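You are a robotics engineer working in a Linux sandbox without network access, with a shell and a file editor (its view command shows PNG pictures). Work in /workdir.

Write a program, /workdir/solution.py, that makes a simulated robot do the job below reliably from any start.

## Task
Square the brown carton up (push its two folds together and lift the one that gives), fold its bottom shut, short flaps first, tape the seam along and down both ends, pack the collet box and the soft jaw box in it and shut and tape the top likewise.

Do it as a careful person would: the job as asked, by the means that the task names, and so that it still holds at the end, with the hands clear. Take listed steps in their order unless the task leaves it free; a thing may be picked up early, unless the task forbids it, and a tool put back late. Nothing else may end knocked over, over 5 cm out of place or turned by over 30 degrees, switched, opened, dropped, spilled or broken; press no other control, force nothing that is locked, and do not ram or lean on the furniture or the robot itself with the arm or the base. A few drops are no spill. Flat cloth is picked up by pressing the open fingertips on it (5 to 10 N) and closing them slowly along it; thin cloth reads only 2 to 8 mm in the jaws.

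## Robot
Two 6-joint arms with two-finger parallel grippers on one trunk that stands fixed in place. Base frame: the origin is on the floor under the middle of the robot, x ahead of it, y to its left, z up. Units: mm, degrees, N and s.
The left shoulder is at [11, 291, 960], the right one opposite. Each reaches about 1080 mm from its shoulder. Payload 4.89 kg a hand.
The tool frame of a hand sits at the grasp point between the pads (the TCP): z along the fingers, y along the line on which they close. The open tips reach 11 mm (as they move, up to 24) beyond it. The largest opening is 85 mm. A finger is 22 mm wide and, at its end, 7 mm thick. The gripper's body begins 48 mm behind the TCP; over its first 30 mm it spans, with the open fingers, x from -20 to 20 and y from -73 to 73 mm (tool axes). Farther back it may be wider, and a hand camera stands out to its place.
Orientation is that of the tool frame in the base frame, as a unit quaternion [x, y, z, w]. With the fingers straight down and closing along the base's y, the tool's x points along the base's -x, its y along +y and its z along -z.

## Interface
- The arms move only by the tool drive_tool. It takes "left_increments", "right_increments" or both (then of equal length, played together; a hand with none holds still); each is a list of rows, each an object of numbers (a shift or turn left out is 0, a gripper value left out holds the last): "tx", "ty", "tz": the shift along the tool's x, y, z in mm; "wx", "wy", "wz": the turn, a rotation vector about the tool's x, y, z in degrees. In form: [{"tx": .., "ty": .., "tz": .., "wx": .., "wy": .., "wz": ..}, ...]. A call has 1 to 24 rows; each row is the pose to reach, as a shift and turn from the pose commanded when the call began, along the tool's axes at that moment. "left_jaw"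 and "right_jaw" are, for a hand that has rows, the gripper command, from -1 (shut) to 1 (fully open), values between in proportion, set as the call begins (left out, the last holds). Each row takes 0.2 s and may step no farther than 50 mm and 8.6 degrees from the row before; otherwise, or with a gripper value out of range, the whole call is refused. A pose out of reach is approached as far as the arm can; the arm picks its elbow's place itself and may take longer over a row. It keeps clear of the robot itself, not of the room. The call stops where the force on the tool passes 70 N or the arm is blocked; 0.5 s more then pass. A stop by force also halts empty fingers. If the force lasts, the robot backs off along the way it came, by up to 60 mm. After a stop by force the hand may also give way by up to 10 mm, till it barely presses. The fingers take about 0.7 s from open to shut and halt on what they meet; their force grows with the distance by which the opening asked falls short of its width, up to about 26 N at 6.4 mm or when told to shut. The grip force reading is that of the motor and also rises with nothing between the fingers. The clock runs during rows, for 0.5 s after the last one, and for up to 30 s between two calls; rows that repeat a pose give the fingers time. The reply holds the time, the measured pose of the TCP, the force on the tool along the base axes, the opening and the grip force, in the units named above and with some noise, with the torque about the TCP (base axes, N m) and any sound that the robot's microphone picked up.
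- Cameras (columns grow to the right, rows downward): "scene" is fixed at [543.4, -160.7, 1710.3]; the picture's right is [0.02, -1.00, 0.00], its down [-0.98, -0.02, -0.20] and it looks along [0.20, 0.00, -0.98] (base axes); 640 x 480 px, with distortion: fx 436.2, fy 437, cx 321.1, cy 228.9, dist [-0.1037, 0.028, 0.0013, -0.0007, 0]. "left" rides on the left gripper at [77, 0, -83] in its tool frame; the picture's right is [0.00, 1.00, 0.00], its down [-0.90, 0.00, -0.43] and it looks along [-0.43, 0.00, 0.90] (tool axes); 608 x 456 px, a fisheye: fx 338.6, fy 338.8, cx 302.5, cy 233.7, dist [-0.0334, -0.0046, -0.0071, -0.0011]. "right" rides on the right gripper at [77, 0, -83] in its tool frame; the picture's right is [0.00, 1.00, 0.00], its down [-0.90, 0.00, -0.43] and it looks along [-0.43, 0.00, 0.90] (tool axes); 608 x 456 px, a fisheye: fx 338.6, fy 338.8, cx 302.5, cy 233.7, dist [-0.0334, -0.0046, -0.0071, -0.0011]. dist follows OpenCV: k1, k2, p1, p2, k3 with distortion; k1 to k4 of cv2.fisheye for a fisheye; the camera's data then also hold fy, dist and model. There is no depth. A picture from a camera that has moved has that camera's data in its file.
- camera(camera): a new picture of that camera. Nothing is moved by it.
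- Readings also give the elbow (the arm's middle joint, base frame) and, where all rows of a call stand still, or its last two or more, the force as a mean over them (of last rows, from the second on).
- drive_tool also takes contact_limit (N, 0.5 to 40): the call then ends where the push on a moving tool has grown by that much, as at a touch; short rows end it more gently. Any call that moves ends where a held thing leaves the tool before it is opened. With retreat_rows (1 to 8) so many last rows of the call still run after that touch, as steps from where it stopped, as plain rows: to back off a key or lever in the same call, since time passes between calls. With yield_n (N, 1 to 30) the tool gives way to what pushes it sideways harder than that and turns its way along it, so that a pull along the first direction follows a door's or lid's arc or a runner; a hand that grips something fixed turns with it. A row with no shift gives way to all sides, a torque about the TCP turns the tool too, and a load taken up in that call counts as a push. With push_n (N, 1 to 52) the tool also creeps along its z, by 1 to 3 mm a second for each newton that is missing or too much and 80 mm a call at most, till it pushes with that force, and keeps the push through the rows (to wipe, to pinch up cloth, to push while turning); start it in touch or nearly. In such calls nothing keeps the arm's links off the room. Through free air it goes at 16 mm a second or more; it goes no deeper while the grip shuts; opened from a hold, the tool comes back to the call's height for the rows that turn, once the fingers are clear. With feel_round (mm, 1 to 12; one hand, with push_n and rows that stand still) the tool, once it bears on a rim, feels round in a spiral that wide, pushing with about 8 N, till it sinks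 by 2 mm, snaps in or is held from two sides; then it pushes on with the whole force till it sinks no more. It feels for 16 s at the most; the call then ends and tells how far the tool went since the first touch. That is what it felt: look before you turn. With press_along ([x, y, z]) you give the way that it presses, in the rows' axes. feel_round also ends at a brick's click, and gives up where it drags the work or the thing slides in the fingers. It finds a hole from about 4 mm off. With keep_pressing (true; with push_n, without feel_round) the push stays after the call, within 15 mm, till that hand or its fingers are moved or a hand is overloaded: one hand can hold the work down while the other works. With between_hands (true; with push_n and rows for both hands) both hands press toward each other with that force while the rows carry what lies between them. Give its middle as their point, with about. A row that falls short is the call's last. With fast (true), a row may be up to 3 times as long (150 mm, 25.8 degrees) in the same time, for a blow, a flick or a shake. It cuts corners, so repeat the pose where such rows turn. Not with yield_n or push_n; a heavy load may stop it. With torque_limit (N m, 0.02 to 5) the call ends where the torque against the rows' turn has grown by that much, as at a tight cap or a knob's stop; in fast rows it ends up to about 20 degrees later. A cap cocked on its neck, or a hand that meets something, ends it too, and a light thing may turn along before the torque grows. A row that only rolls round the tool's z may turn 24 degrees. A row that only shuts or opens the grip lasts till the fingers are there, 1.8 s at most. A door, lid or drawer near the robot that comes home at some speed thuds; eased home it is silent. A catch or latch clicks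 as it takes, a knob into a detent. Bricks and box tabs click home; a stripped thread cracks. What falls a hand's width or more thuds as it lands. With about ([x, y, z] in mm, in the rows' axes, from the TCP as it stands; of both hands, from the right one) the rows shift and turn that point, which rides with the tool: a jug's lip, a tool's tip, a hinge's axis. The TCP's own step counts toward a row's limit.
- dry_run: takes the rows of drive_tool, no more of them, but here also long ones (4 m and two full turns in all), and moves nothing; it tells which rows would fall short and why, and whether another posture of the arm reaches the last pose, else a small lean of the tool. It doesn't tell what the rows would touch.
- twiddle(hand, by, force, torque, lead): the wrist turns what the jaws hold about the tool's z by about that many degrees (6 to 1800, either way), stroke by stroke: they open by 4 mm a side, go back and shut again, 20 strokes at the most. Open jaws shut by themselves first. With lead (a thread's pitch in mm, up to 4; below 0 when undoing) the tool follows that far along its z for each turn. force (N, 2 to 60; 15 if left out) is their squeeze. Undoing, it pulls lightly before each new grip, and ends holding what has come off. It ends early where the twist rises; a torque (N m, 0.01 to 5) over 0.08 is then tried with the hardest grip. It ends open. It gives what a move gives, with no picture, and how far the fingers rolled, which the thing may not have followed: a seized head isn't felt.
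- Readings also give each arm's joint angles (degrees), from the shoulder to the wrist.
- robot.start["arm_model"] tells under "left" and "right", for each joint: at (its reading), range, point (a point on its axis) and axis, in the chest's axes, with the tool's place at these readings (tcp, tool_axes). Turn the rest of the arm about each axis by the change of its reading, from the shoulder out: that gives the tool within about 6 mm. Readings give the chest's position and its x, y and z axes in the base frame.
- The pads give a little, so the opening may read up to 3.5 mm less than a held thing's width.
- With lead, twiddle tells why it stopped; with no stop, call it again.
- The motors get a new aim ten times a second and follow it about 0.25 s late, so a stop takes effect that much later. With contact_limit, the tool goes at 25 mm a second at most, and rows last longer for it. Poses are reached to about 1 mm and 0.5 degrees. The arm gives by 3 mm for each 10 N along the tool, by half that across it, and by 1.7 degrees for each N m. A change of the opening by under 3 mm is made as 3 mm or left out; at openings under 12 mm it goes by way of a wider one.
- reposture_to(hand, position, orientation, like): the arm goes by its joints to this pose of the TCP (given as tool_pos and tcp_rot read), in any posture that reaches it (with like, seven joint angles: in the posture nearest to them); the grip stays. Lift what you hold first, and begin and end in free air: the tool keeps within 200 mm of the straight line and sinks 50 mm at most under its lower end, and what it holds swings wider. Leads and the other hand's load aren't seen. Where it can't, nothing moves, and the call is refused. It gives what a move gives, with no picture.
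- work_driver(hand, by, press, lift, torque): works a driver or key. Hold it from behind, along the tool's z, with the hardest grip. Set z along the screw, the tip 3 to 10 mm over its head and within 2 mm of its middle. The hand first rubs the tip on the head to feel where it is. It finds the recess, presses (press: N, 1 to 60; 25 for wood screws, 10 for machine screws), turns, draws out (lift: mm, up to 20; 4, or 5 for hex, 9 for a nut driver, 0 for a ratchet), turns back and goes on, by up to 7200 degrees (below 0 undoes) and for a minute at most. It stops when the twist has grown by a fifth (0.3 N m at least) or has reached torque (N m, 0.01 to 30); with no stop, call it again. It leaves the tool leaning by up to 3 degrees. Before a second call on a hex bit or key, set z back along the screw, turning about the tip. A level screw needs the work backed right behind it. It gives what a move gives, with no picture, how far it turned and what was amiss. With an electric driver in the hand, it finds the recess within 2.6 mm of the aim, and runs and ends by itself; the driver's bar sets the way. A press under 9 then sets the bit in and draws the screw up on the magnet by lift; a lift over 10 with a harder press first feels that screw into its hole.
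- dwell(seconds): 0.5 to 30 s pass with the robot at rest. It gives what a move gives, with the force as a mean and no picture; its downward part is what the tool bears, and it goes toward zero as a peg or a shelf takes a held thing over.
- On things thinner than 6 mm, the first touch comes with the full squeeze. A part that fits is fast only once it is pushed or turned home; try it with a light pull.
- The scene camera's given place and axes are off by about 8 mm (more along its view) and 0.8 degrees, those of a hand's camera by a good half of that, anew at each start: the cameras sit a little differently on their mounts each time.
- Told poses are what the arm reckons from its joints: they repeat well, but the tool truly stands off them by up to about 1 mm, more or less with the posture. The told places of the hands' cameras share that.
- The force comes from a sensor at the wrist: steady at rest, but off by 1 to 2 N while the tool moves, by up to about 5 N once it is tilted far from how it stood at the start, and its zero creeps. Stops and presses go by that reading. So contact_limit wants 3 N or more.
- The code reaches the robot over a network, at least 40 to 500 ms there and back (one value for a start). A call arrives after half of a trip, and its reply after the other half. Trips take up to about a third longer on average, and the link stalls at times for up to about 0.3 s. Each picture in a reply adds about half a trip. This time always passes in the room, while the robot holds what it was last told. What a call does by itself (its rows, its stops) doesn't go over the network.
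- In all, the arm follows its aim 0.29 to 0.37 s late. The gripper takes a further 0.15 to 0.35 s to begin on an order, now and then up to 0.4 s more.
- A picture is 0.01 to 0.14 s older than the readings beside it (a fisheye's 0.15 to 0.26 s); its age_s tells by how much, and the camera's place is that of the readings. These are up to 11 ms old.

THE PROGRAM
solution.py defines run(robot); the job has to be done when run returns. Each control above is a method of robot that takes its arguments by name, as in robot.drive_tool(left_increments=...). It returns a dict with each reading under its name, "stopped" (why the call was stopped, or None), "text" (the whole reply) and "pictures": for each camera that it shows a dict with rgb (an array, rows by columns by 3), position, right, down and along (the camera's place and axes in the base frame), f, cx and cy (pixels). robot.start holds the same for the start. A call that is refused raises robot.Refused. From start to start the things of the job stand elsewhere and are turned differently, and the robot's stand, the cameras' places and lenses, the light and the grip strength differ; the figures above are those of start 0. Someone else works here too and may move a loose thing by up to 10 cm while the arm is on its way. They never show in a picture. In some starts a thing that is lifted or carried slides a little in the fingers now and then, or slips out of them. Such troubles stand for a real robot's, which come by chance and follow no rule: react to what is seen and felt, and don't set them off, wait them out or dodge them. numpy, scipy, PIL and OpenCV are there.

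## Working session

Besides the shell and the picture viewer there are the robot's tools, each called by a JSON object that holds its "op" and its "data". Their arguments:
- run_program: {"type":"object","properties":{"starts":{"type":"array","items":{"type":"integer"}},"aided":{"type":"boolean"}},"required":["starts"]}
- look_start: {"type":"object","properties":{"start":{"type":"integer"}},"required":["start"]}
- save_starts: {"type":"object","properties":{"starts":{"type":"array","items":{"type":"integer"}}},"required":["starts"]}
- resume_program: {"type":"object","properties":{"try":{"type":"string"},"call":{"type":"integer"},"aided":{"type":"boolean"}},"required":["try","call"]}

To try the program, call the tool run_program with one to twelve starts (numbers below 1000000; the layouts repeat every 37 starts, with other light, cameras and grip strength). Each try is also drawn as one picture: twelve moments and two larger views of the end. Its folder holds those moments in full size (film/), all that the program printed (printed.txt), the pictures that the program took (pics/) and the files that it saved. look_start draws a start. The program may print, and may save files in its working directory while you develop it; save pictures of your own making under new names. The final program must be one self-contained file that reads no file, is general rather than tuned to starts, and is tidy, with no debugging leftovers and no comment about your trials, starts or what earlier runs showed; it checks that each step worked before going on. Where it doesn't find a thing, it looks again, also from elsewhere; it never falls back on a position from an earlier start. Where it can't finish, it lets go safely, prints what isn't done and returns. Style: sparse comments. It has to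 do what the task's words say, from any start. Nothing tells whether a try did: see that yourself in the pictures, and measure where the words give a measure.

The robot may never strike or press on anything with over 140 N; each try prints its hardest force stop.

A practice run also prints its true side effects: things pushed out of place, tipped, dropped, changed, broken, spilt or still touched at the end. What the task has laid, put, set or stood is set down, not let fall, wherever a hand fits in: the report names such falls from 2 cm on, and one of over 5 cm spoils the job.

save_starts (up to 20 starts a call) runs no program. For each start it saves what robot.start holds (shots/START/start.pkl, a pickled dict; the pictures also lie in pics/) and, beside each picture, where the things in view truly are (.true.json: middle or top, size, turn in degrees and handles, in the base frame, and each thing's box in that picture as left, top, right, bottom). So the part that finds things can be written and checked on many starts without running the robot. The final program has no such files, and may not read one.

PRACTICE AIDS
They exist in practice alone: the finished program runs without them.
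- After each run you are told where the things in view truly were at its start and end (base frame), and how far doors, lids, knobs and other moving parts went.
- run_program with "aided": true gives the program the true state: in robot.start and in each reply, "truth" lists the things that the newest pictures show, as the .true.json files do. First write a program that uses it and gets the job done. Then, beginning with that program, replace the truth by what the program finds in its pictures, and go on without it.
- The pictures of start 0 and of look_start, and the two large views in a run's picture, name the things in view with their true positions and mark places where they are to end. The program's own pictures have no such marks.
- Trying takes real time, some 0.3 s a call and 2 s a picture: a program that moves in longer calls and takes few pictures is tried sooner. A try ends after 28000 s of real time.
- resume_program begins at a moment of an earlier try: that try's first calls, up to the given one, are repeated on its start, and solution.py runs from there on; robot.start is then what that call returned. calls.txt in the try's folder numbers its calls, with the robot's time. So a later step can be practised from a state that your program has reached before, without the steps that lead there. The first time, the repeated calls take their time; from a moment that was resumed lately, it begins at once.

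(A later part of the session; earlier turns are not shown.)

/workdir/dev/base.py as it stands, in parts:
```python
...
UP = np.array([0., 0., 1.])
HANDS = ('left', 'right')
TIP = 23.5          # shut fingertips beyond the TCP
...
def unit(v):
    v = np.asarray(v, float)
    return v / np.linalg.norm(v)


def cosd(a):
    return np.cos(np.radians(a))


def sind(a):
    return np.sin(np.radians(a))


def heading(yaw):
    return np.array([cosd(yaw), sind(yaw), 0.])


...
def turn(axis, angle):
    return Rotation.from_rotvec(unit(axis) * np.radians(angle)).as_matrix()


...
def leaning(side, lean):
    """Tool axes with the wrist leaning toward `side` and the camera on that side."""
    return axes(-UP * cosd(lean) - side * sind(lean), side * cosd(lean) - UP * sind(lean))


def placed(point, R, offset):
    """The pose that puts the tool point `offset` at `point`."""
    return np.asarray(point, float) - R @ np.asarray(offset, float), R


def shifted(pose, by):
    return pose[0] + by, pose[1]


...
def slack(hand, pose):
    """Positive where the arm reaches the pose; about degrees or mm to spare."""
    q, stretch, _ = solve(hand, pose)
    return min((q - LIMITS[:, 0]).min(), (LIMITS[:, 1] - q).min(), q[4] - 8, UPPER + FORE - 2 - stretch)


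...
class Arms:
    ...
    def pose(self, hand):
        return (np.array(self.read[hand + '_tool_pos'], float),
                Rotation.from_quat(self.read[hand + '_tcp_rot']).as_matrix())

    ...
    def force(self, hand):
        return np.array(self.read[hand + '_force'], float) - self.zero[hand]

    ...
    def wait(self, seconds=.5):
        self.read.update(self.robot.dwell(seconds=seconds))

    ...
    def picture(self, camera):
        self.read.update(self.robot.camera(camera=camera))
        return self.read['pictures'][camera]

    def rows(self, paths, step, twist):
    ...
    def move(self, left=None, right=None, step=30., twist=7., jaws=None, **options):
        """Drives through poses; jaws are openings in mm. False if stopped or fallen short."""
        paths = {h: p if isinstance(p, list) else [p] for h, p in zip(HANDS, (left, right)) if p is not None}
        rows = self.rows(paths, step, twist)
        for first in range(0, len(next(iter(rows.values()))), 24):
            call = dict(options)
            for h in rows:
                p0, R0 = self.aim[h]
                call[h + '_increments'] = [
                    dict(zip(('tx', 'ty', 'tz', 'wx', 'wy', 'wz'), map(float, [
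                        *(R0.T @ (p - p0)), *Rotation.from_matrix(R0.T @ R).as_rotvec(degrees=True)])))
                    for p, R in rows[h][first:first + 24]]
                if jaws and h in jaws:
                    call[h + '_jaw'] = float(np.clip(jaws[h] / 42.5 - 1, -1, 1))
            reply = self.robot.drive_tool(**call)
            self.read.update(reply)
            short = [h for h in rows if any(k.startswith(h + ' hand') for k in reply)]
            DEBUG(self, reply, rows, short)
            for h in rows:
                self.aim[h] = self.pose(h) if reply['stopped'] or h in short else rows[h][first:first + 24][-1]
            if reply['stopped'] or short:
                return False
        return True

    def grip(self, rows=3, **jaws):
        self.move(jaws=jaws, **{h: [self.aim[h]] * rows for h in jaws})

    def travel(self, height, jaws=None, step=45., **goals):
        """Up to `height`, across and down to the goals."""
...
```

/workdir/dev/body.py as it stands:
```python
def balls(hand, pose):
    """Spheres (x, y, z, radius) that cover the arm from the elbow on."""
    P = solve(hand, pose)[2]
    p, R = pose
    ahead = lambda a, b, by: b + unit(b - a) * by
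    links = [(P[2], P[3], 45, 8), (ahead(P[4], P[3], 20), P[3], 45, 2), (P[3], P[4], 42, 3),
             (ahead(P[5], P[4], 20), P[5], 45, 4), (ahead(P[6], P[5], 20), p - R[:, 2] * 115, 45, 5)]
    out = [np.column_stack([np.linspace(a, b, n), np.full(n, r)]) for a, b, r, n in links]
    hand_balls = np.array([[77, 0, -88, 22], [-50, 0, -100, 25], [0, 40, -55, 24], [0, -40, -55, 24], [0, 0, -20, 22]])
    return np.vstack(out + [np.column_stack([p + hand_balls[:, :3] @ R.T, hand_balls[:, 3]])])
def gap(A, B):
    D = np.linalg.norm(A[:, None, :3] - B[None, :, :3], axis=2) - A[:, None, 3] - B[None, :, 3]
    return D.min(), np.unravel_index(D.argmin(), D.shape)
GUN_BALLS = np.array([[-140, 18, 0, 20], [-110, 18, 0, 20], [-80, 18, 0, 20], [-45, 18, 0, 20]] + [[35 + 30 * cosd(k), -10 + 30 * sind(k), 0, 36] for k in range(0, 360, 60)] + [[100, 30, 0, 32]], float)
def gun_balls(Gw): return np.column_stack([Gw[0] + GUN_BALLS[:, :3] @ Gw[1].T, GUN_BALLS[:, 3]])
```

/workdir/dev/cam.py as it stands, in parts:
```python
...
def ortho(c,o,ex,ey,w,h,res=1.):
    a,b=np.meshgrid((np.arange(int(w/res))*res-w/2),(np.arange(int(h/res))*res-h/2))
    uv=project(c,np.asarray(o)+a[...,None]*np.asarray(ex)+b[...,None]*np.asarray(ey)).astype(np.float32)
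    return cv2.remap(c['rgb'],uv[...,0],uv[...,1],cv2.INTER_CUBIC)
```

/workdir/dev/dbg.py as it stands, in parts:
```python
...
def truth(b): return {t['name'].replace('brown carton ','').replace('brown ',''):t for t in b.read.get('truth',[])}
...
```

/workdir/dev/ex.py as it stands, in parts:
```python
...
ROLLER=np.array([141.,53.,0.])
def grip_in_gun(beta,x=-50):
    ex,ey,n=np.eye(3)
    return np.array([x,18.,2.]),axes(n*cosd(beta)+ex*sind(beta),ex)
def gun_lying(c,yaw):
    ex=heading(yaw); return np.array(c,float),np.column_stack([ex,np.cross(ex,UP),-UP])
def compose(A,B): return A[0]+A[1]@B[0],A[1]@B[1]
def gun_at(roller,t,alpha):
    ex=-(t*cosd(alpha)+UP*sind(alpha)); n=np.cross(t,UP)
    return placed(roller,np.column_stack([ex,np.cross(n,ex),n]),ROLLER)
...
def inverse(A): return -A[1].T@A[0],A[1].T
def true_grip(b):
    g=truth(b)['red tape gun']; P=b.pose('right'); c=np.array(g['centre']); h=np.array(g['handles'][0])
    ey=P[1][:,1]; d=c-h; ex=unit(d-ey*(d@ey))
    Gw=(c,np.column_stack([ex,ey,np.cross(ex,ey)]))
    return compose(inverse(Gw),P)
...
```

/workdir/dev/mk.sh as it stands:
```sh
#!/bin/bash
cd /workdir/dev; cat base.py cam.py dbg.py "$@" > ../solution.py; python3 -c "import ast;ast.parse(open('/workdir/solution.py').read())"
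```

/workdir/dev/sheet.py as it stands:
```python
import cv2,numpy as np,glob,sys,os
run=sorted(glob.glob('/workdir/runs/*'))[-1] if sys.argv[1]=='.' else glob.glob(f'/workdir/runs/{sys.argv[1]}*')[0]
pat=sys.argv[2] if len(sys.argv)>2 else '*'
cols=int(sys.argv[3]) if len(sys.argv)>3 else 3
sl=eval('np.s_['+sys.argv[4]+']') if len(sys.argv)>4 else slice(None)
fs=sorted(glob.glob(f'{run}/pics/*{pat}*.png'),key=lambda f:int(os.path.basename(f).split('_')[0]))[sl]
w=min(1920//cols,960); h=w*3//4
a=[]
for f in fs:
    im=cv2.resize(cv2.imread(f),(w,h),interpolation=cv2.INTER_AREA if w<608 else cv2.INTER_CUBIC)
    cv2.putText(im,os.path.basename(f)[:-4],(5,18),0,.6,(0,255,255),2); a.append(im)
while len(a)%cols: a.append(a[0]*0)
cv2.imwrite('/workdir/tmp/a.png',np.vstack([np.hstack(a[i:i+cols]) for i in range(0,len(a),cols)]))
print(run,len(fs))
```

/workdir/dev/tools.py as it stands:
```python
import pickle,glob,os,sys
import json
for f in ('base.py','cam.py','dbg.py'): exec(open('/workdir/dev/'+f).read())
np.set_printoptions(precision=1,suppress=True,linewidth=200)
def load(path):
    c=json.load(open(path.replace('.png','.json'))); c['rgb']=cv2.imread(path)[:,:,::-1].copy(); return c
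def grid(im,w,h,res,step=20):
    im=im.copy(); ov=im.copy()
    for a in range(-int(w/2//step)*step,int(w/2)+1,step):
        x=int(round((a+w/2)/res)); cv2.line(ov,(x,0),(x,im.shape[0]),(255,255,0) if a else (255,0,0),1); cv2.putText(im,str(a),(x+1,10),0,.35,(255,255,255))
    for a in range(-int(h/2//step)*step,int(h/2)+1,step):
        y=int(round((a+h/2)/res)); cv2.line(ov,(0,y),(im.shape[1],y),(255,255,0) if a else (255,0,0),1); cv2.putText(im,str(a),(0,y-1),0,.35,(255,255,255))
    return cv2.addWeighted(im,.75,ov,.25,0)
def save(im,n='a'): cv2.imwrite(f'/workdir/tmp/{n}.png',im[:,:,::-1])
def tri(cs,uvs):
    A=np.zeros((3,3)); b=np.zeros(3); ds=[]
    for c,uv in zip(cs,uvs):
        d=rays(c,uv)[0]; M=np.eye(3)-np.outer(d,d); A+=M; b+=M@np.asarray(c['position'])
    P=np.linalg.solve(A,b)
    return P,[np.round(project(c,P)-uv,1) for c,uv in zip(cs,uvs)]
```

View /workdir/tmp/a.png

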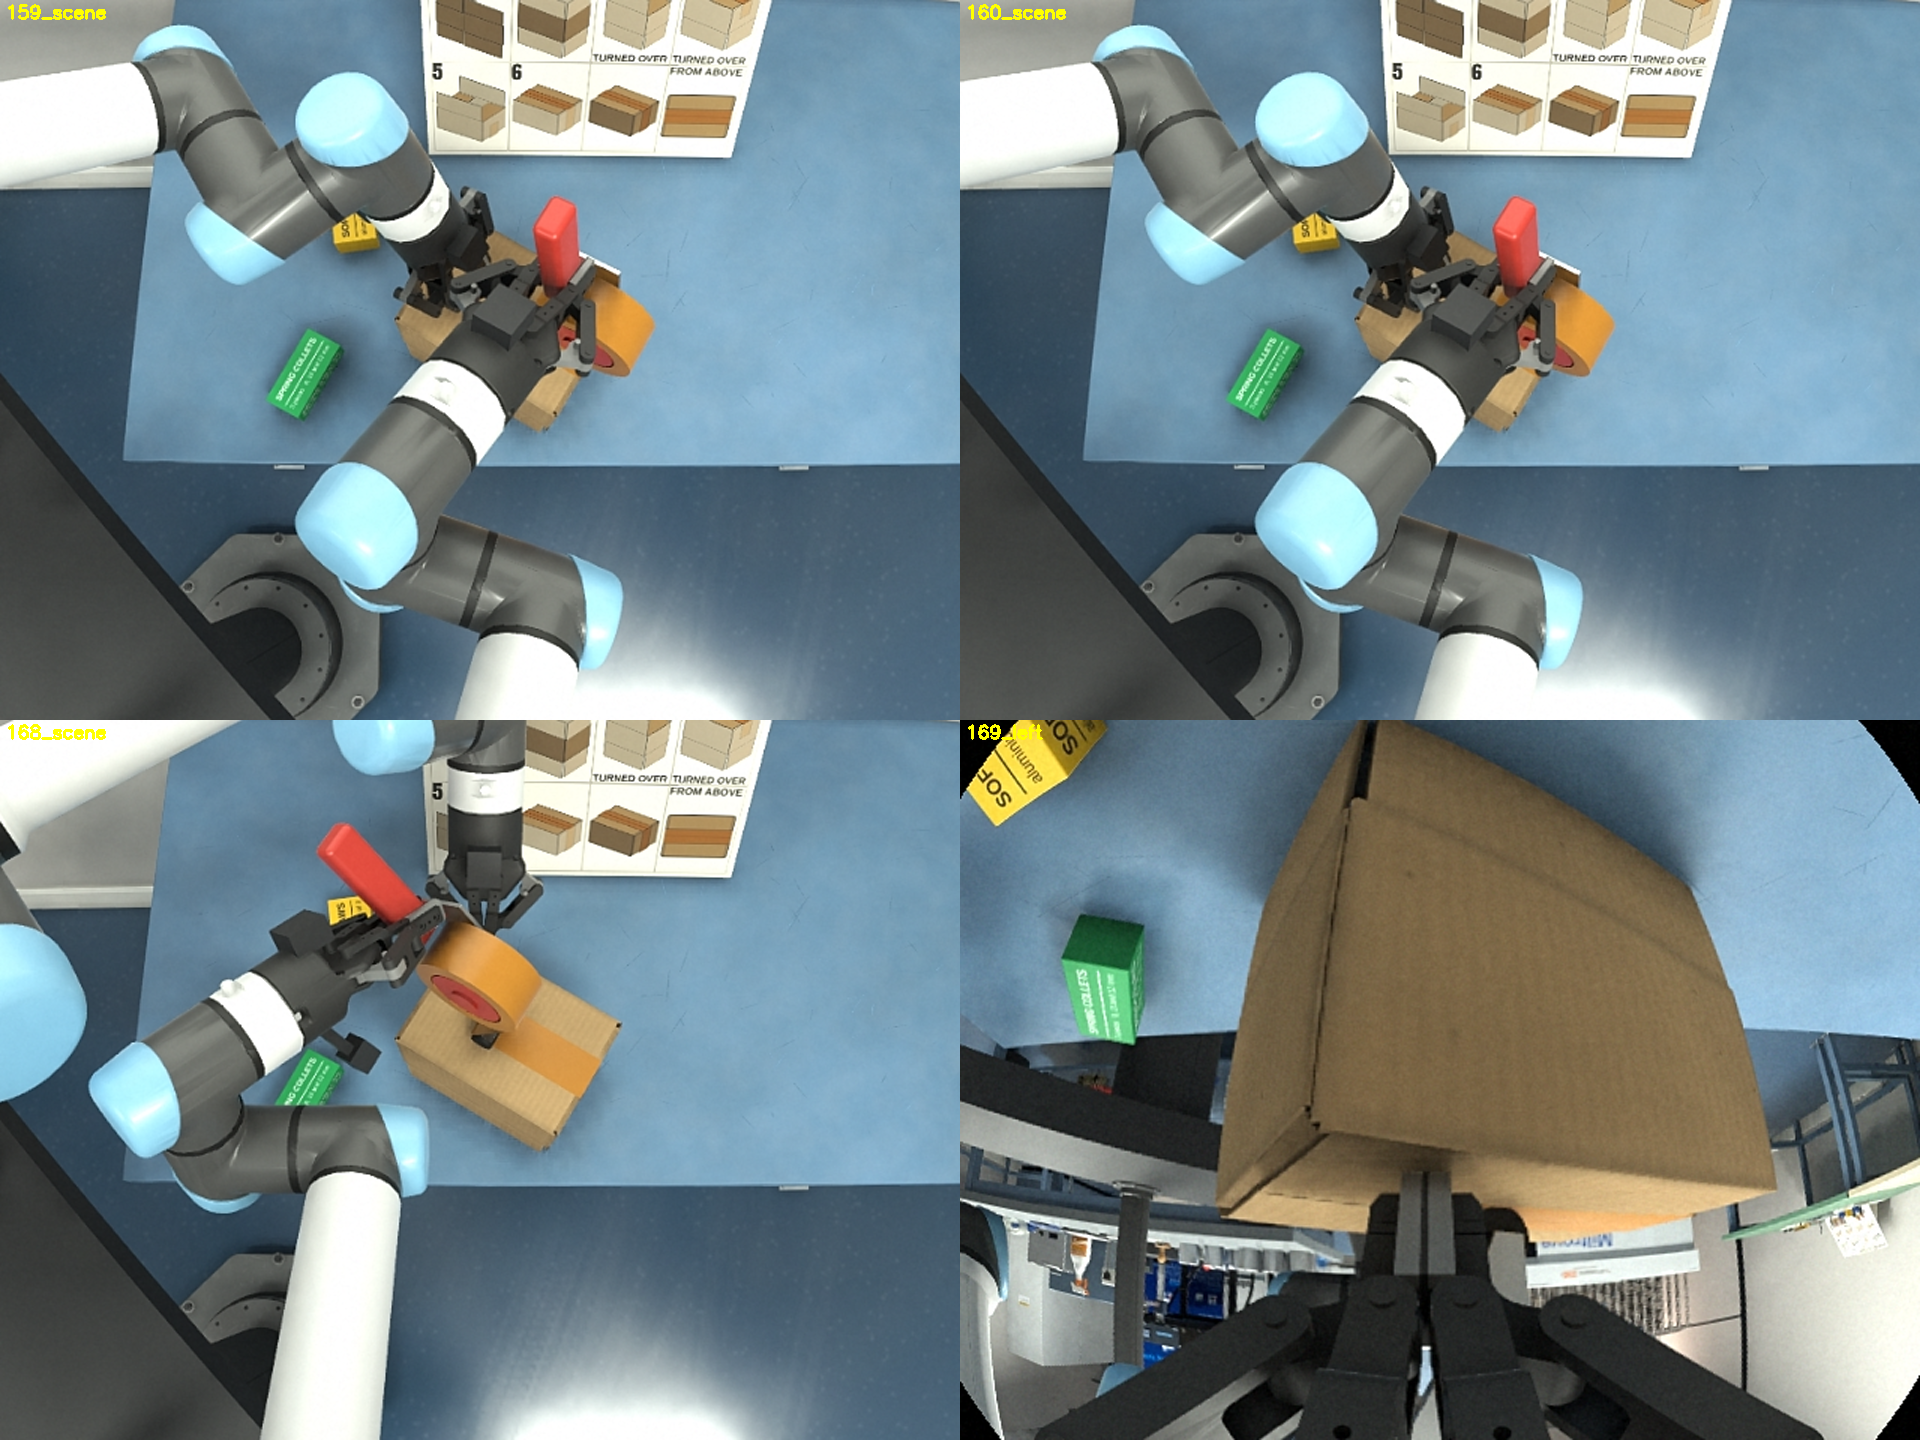

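```bash
cd /workdir/dev
python3 - <<'E'
s=open('base.py').read()
s=s.replace("""            for h in rows:
                self.aim[h] = self.pose(h) if reply['stopped'] or h in short else rows[h][first:first + 24][-1]
            if reply['stopped'] or short:
                return False
""","""            for h in rows:
                self.aim[h] = self.pose(h) if h in short else rows[h][first:first + 24][-1]
            if reply['stopped']:
                self.aim = {h: self.pose(h) for h in HANDS}
            if reply['stopped'] or short:
                return False
""")
open('base.py','w').write(s)
s=open('body.py').read()
s=s.replace("(P[2], P[3], 45, 8),","(P[2], P[3], 45, 8), (P[0], P[1], 58, 7), (ahead(P[2], P[1], 15), P[2], 60, 4),")
open('body.py','w').write(s)
E
cat > t.py <<'E'
exec(open('tools.py').read()); exec(open('ex.py').read()); exec(open('body.py').read())
C=np.array([670.5,14,914.]); a=heading(-76); v=np.cross(UP,a); G=grip_in_gun(24.5,-45)
for L,p in ((placed(C+v*52-a*50,leaning(v,25),[11,0,TIP]),(55.5,12.5,64)),(placed(C+v*60-a*70,leaning(turn(UP,30)@v,42),[11,0,TIP]),(28,12,51))):
    Gw=gun_at(C-a*p[0]+UP*p[1],-a,p[2]); R=compose(Gw,G); A,B=balls('left',L),balls('right',R)
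    d,(i,j)=gap(A,B); print(d,i,j,A[i],B[j])
import itertools
for C0,yaw in (((660,10),-30),((660,10),-45),((660,10),-60),((720,-60),-45),((720,-60),-60),((760,-100),-60),((680,-120),-45),((680,-120),-60)):
  for beta in (0,25,):
    C=np.array([*C0,914.]); a=heading(yaw); v=np.cross(UP,a); G=grip_in_gun(beta,-45)
    path=[(40,11,70),(0,11,55),(-50,11,45),(-100,11,35),(-114,0,25),(-114,-55,25),(-114,-55,45),(-125,-55,60)]
    Gs=[gun_at(C+a*s+UP*h,-a,al) for s,h,al in path]
    RB=np.vstack([balls('right',compose(g,G)) for g in Gs]); GB=np.vstack([gun_balls(g) for g in Gs])
    sl=min(slack('right',compose(g,G)) for g in Gs)
    sl2=min(slack('right',compose(gun_at(C+a*s+UP*h,-a,al),G)) for s,h,al in ((130,-55,135),(114,0,120),(100,11,90)))
    res=[]
    for uh,lean,dr in itertools.product((-70,0,70),(30,40),(-30,0,30,60)):
        side=turn(UP,dr)@v; R=leaning(side,lean)
        L=placed(C+a*uh+v*58,R,[0,0,TIP+4]); s=slack('left',L)
        if s<8: continue
        B=balls('left',L); res.append((min(gap(B,RB)[0],gap(B[:-5],GB)[0]+20,gap(B[-5:-1],GB)[0]+50),gap(B,RB)[0],gap(B[:-5],GB)[0],gap(B[-5:-1],GB)[0],uh,lean,dr,s))
    res.sort(reverse=True)
    print(C0,yaw,beta,'right slack',round(sl),round(sl2),np.array(res[0]))
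E
python3 t.py
```

```text
13.011434194344787 15 28 [ 335.1  195.5 1239.2   60. ] [ 404.   105.5 1206.7   45. ]
19.71324591234982 15 28 [ 362.5  238.5 1242.1   60. ] [ 396.1  137.5 1177.    45. ]
(660, 10) -30 0 right slack 18 18 [88.8 90.9 68.8 43.   0.  40.   0.  46. ]
(660, 10) -30 25 right slack 35 11 [88.8 93.3 68.8 43.   0.  40.   0.  46. ]
(660, 10) -45 0 right slack 27 30 [88.8 90.9 68.8 43.   0.  40.   0.  40.8]
(660, 10) -45 25 right slack 46 17 [ 80.   80.   69.   42.7 -70.   40.    0.   37.4]
(660, 10) -60 0 right slack 38 30 [ 81.9  84.4  61.9  42.7 -70.   40.    0.   25.3]
(660, 10) -60 25 right slack 30 26 [ 36.6  36.6  21.2  14.4 -70.   30.   30.   54.9]
(720, -60) -45 0 right slack 24 25 [ 84.4  84.4  69.   42.7 -70.   40.    0.   42.2]
(720, -60) -45 25 right slack 43 14 [ 86.1  86.1  69.   42.7 -70.   40.    0.   42.2]
(720, -60) -60 0 right slack 35 37 [ 73.   79.6  53.   25.9 -70.   40.   30.   45.5]
(720, -60) -60 25 right slack 38 22 [ 60.2  60.2  53.   25.9 -70.   40.   30.   45.5]
(760, -100) -60 0 right slack 34 36 [ 75.2  79.6  55.2  25.9 -70.   40.   30.   38.7]
(760, -100) -60 25 right slack 43 20 [ 57.3  57.3  55.2  25.9 -70.   40.   30.   38.7]
(680, -120) -45 0 right slack 15 19 [ 84.4  84.4  69.   42.7 -70.   40.    0.   47.3]
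(680, -120) -45 25 right slack 35 11 [ 86.1  86.1  69.   42.7 -70.   40.    0.   47.3]
(680, -120) -60 0 right slack 26 31 [77.  89.1 57.  28.2  0.  40.  30.  43.4]
(680, -120) -60 25 right slack 38 17 [ 75.9  80.6  56.7  25.9 -70.   40.   30.   44.1]
```

```bash
cd /workdir/dev
tail -1 ../runs/022*/calls.txt
cat > e18.py <<'E'
def run(robot):
    b=Arms(robot)
    C=np.array([671,15,914.]); a=heading(-76); v=np.cross(UP,a)
    b.picture('scene'); G=true_grip(b); print(G[0],np.degrees(np.arcsin(G[1][0,2])))
    def gun(s,h,al): return compose(gun_at(C+a*s+UP*h,-a,al),G)
    def rol(): 
        p=compose(b.pose('right'),inverse(G)); q=p[0]+p[1]@ROLLER-C; return np.array([q@a,q@v,q[2]])
    def go(L,tag,**k):
        if not b.move(right=[gun(*p) for p in L],step=8,twist=5,**k): raise Trouble
        print(tag,b.read['clock'],np.array([a,v,UP])@b.force('right'),rol(),truth(b)['carton']['centre'],truth(b)['carton']['tilt'])
    b.move(left=[shifted(b.aim['left'],UP*150),(np.array([700,480,1100.]),b.aim['left'][1])],step=30)
    try:
        go([(-50,8,55),(-95,8,50)],'top')
        go([(-101+11*cosd(k),-1+11*sind(k),50-(k-90)*.25) for k in (120,150,180)],'corner')
        go([(-111,-30,25)],'down')
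        go([(-109,-55,25)],'down')
        b.picture('scene'); b.picture('right')
        for al in (33,41,49,57,65):
            go([(-109,-55,al)],al)
        go([(-150,-55,55)],'away')
    except Trouble: pass
    b.picture('scene'); b.picture('right')
E
./mk.sh ex.py e18.py
```

```text
127 216.1 s camera
```

{"op": "resume_program", "data": {"try": "022_start17", "call": 127, "aided": true}}

```text
start 17: the program ran to its end; ended at 242 s after 16 calls; force stops 0; side effects: carton gun is still touched; picture: runs/023_start17/film.png
truly, at the start (base frame, mm): brown carton middle [718.0, 11.0, 742.0], turned -45.0 degrees; collet box middle [460.0, 163.0, 758.0], turned 17.0 degrees; brown carton inside top [686.0, -21.0, 813.0], turned -45.0 degrees; soft jaw box middle [651.0, 279.0, 760.0], turned 53.0 degrees; brown carton back bottom flap middle [756.0, -149.0, 751.0], turned to 0.0 degrees (shut 90.0, open 0.0); brown carton front bottom flap middle [657.0, -50.0, 742.0], turned to 0.0 degrees (shut 90.0, open 0.0); brown carton left bottom flap middle [638.0, -26.0, 748.0], turned to 0.0 degrees (shut 90.0, open 0.0); brown carton back wall middle [817.0, -88.0, 751.0], turned to 178.0 degrees (shut 90.0, open 0.0); brown carton left wall middle [696.0, 32.0, 748.0], turned to 2.0 degrees (shut 90.0, open 0.0); brown carton back top flap middle [878.0, -27.0, 751.0], turned to 0.0 degrees (shut 90.0, open 0.0); brown carton left top flap middle [755.0, 90.0, 748.0], turned to 0.0 degrees (shut 90.0, open 0.0); brown carton front top flap middle [779.0, 72.0, 742.0], turned to 0.0 degrees (shut 90.0, open 0.0)
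truly, at the end (base frame, mm): brown carton middle [606.0, -26.0, 861.0], turned -76.0 degrees; collet box middle [460.0, 163.0, 758.0], turned 17.0 degrees; brown carton inside top [676.0, -8.0, 906.0], turned -76.0 degrees; soft jaw box middle [651.0, 279.0, 760.0], turned 53.0 degrees; red tape gun middle [626.0, 196.0, 1003.0], turned -76.0 degrees; brown carton left bottom flap middle [660.0, 56.0, 908.0], turned to 90.0 degrees (shut 90.0, open 0.0); brown carton left wall middle [651.0, 91.0, 861.0], turned to 90.0 degrees (shut 90.0, open 0.0); brown carton back bottom flap middle [711.0, 1.0, 912.0], turned to 90.3 degrees (shut 90.0, open 0.0); brown carton front bottom flap middle [641.0, -17.0, 912.0], turned to 90.3 degrees (shut 90.0, open 0.0); brown carton left top flap middle [651.0, 91.0, 779.0], turned to -0.0 degrees (shut 90.0, open 0.0); brown carton back wall middle [746.0, 10.0, 861.0], turned to 90.0 degrees (shut 90.0, open 0.0); brown carton right bottom flap middle [692.0, -72.0, 908.0], turned to 90.0 degrees (shut 90.0, open 0.0); brown carton back top flap middle [745.0, 9.0, 775.0], turned to 1.4 degrees (shut 90.0, open 0.0); brown carton front top flap middle [606.0, -26.0, 775.0], turned to -0.3 degrees (shut 90.0, open 0.0); brown carton right wall middle [701.0, -107.0, 861.0], turned to 90.0 degrees (shut 90.0, open 0.0); leaflet middle [1003.0, 197.0, 873.0], turned -45.0 degrees
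truly, parts that move: brown carton back bottom flap turns from 90 (shut) to 0 (open) degrees: 0 at the start, 0 to 90.3 on the way, 90.3 at the end; brown carton front bottom flap turns from 90 (shut) to 0 (open) degrees: 0 at the start, 0 to 90.3 on the way, 90.3 at the end; brown carton left bottom flap turns from 90 (shut) to 0 (open) degrees: 0 at the start, 0 to 90 on the way, 90 at the end; brown carton back wall turns from 90 (shut) to 0 (open) degrees: 178 at the start, 90 to 178 on the way, 90 at the end; brown carton left wall turns from 90 (shut) to 0 (open) degrees: 2 at the start, 2 to 90 on the way, 90 at the end; brown carton back top flap turns from 90 (shut) to 0 (open) degrees: 0 at the start, 0 to 2.2 on the way, 1.4 at the end; brown carton left top flap turns from 90 (shut) to 0 (open) degrees: 0 at the start, 0 to 0 on the way, -0 at the end; brown carton front top flap turns from 90 (shut) to 0 (open) degrees: 0 at the start, -0.4 to 0 on the way, -0.3 at the end
[-44.3  17.4   1.2] 23.779554026122753
  STOP t 220.9 stopped in row 18 (left hand): the arm was blocked; the commanded pose is now the measured one
  MSG t 220.9 stopped in row 18 (left hand) the arm was blocked; the commanded pose is now the measured one
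  MSG t 223.9 heard rip, rip
top 223.9 [-0.2  1.4  4.8] [-93.    0.3   9.8] [601.0, -2.0, 861.0] 90
corner 227.2 [-1.5  0.8 -1.3] [-111.1    0.7   -2.7] [602.0, -8.0, 861.0] 90
  MSG t 229.0 heard rip
down 229.0 [-1.9  0.4 -1.4] [-110.1    0.3  -31.8] [603.0, -13.0, 861.0] 90
down 230.5 [-2.   0.7 -1. ] [-108.     0.4  -56.3] [603.0, -13.0, 861.0] 90
33 232.4 [-2.5  0.8 -2.6] [-108.     1.   -56.3] [603.0, -13.0, 861.0] 90
41 233.9 [-2.3  0.8 -1.8] [-107.1    0.2  -56.3] [604.0, -15.0, 861.0] 90
49 235.4 [-1.8  0.7 -2.3] [-106.9    1.   -56.2] [604.0, -15.0, 861.0] 90
  MSG t 237.2 heard snap
57 237.2 [-2.1  1.2 -1.8] [-106.9    0.5  -55.7] [605.0, -19.0, 861.0] 90
65 238.8 [-2.2  0.3 -2. ] [-107.2   -0.5  -55.7] [606.0, -26.0, 861.0] 90
away 241.5 [-1.2  1.2 -2.1] [-149.5    1.3  -56.4] [606.0, -26.0, 861.0] 90
```

```bash
cd /workdir/dev; python3 sheet.py . _ 2 -4:
```

```text
/workdir/runs/023_start17 4
```

View /workdir/tmp/a.png

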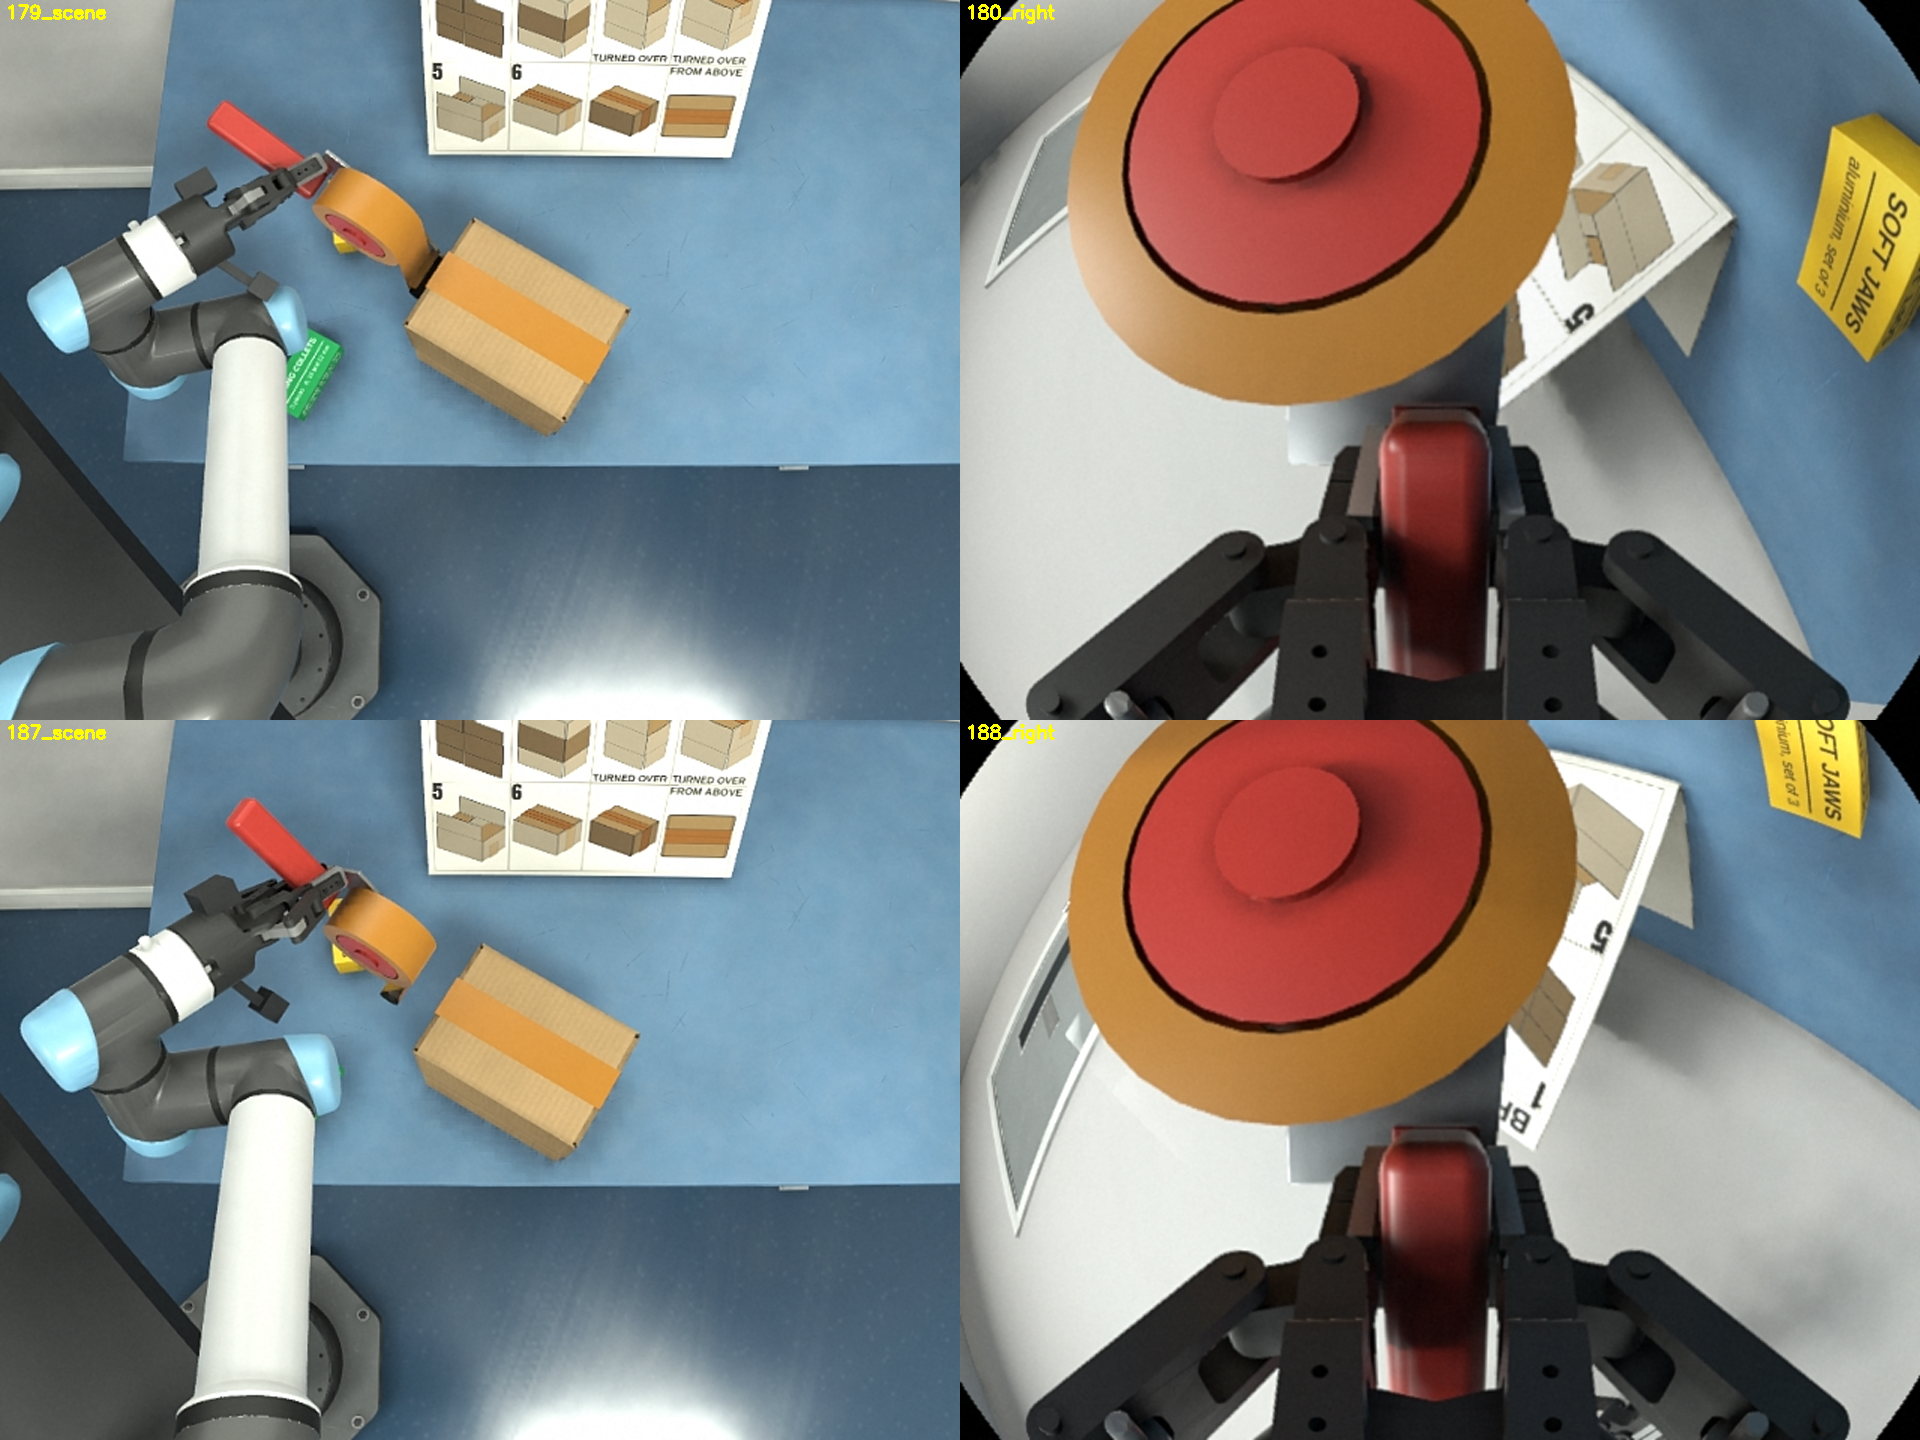

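```bash
cd /workdir/dev
tail -1 ../runs/023*/calls.txt
cat >> ex.py <<'E'
def looking(eye,at,right):
    d=unit(np.asarray(at,float)-eye); r=unit(right-d*(right@d)); dn=np.cross(d,r)
    M=np.column_stack([[0,1,0],[-.903,0,-.43],[-.43,0,.903]]); M[:,1]=unit(M[:,1]); M[:,2]=unit(M[:,2])
    return placed(eye,np.column_stack([r,dn,d])@M.T,[77,0,-83])
E
cat > e19.py <<'E'
def run(robot):
    b=Arms(robot)
    C=np.array([676,-8,914.]); a=heading(-76); v=np.cross(UP,a)
    b.picture('scene'); G=true_grip(b)
    P=compose(gun_lying((1004,-235,769),55),G)
    b.travel(1200,right=shifted(P,UP*30)); b.move(right=shifted(P,-UP*5),step=5,contact_limit=4); b.grip(right=60)
    b.move(right=(P[0]-P[1][:,2]*70,P[1]),step=20)
    b.move(left=(np.array([600,330,1100.]),b.aim['left'][1]))
    L={h:looking(C+s*a*240-UP*20,C+s*a*100-UP*45,-s*v) for h,s in (('left',-1),('right',1))}
    print([slack(h,L[h]) for h in L],L)
    L={h:placed(C+s*a*190+UP*10,leaning(s*a,25),[0,0,0]) for h,s in (('left',-1),('right',1))}
    b.travel(1050,jaws={'left':85,'right':85},**L); b.wait(); b.picture('left'); b.picture('right')
E
./mk.sh ex.py e19.py
```

```text
143 241.7 s camera
```

{"op": "resume_program", "data": {"try": "023_start17", "call": 143, "aided": true}}

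```text
start 17: the program ran to its end; ended at 288 s after 15 calls; force stops 0; side effects: none; picture: runs/024_start17/film.png
truly, at the start (base frame, mm): brown carton middle [718.0, 11.0, 742.0], turned -45.0 degrees; collet box middle [460.0, 163.0, 758.0], turned 17.0 degrees; brown carton inside top [686.0, -21.0, 813.0], turned -45.0 degrees; soft jaw box middle [651.0, 279.0, 760.0], turned 53.0 degrees; brown carton back bottom flap middle [756.0, -149.0, 751.0], turned to 0.0 degrees (shut 90.0, open 0.0); brown carton front bottom flap middle [657.0, -50.0, 742.0], turned to 0.0 degrees (shut 90.0, open 0.0); brown carton left bottom flap middle [638.0, -26.0, 748.0], turned to 0.0 degrees (shut 90.0, open 0.0); brown carton back wall middle [817.0, -88.0, 751.0], turned to 178.0 degrees (shut 90.0, open 0.0); brown carton left wall middle [696.0, 32.0, 748.0], turned to 2.0 degrees (shut 90.0, open 0.0); brown carton back top flap middle [878.0, -27.0, 751.0], turned to 0.0 degrees (shut 90.0, open 0.0); brown carton left top flap middle [755.0, 90.0, 748.0], turned to 0.0 degrees (shut 90.0, open 0.0); brown carton front top flap middle [779.0, 72.0, 742.0], turned to 0.0 degrees (shut 90.0, open 0.0)
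truly, at the end (base frame, mm): brown carton middle [606.0, -26.0, 861.0], turned -76.0 degrees; collet box middle [460.0, 163.0, 758.0], turned 17.0 degrees; brown carton inside top [676.0, -8.0, 906.0], turned -76.0 degrees; soft jaw box middle [651.0, 279.0, 760.0], turned 53.0 degrees; brown carton right wall middle [701.0, -107.0, 861.0], turned to 90.0 degrees (shut 90.0, open 0.0); brown carton left wall middle [651.0, 91.0, 861.0], turned to 90.0 degrees (shut 90.0, open 0.0); brown carton right bottom flap middle [692.0, -72.0, 908.0], turned to 90.0 degrees (shut 90.0, open 0.0); brown carton left bottom flap middle [660.0, 56.0, 908.0], turned to 90.0 degrees (shut 90.0, open 0.0); brown carton right top flap middle [701.0, -107.0, 779.0], turned to -0.0 degrees (shut 90.0, open 0.0); brown carton left top flap middle [651.0, 91.0, 779.0], turned to -0.0 degrees (shut 90.0, open 0.0); brown carton back bottom flap middle [711.0, 1.0, 912.0], turned to 90.3 degrees (shut 90.0, open 0.0); brown carton front bottom flap middle [641.0, -17.0, 912.0], turned to 90.3 degrees (shut 90.0, open 0.0); brown carton back wall middle [746.0, 10.0, 861.0], turned to 90.0 degrees (shut 90.0, open 0.0); brown carton back top flap middle [745.0, 9.0, 775.0], turned to 1.4 degrees (shut 90.0, open 0.0); brown carton front top flap middle [606.0, -26.0, 775.0], turned to -0.3 degrees (shut 90.0, open 0.0); red tape gun middle [1003.0, -233.0, 769.0], turned 55.0 degrees
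truly, parts that move: brown carton back bottom flap turns from 90 (shut) to 0 (open) degrees: 0 at the start, 0 to 90.3 on the way, 90.3 at the end; brown carton front bottom flap turns from 90 (shut) to 0 (open) degrees: 0 at the start, 0 to 90.3 on the way, 90.3 at the end; brown carton left bottom flap turns from 90 (shut) to 0 (open) degrees: 0 at the start, 0 to 90 on the way, 90 at the end; brown carton back wall turns from 90 (shut) to 0 (open) degrees: 178 at the start, 90 to 178 on the way, 90 at the end; brown carton left wall turns from 90 (shut) to 0 (open) degrees: 2 at the start, 2 to 90 on the way, 90 at the end; brown carton back top flap turns from 90 (shut) to 0 (open) degrees: 0 at the start, 0 to 2.2 on the way, 1.4 at the end; brown carton left top flap turns from 90 (shut) to 0 (open) degrees: 0 at the start, 0 to 0 on the way, -0 at the end; brown carton front top flap turns from 90 (shut) to 0 (open) degrees: 0 at the start, -0.4 to 0 on the way, -0.3 at the end
  MSG t 249.4 right hand out of reach, approached as far as the arm can row 5 (row 5: joint 3 at its end (1 is at the shoulder); short by 12.0 mm and 4.0 degrees)
  MSG t 270.7 stopped in row 19 (right hand) the force on the tool changed by as much as was asked; the commanded pose now lies on the row's line, as far along as the tool got
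[np.float64(29.23773971157081), np.float64(30.970714139634914)] {'left': (array([645.1, 115.9, 908.3]), array([[-0.1,  1. ,  0.2],
       [ 0.6,  0.2, -0.8],
       [-0.8,  0. , -0.6]])), 'right': (array([ 706.9, -131.9,  908.3]), array([[ 0.1, -1. , -0.2],
       [-0.6, -0.2,  0.8],
       [-0.8,  0. , -0.6]]))}
```

```bash
cd /workdir/dev; python3 sheet.py . _ 2 -2:
```

```text
/workdir/runs/024_start17 2
```

View /workdir/tmp/a.png

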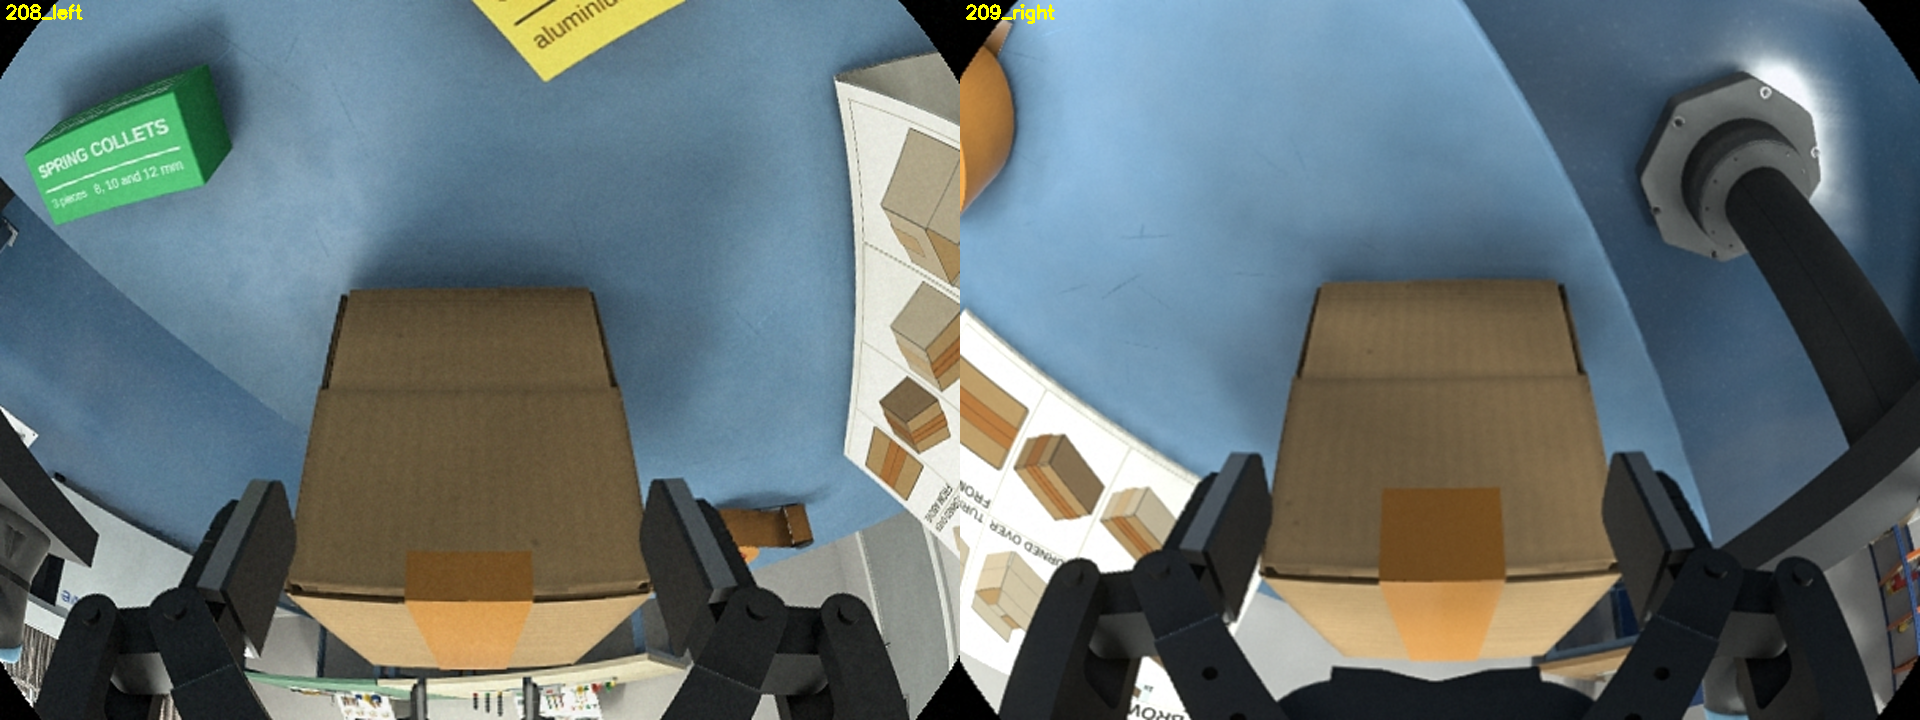

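```bash
cd /workdir/dev; cat > t.py <<'E'
exec(open('tools.py').read())
C=np.array([676,-8,914.]); a=heading(-76); v=np.cross(UP,a)
o=[]
for f,s in (('208_left',-1),('209_right',1)):
    c=load(f'../runs/024_start17/pics/{f}.png')
    o.append(grid(ortho(c,C+s*a*103.3-UP*60,s*v,-UP,200,160,.33),200,160,.33,10))
c=load('../runs/023_start17/pics/187_scene.png')
lf=cv2.resize(c['rgb'][0:110,275:510],None,fx=5.15,fy=5.15,interpolation=cv2.INTER_CUBIC)
top=np.hstack(o); w=min(top.shape[1],lf.shape[1])
save(np.vstack([top[:,:w],lf[:,:w]]))
E
python3 t.py; ls ../runs/002*/pics ../runs/004*/pics ../pics | grep png | tr '\n' ' '
```

```text
000_left.png 000_right.png 000_scene.png 000_left.png 000_right.png 000_scene.png 002_left.png 005_left.png 007_left.png 009_left.png 012_left.png 014_right.png 016_right.png 019_right.png 021_right.png 022_scene.png 
```

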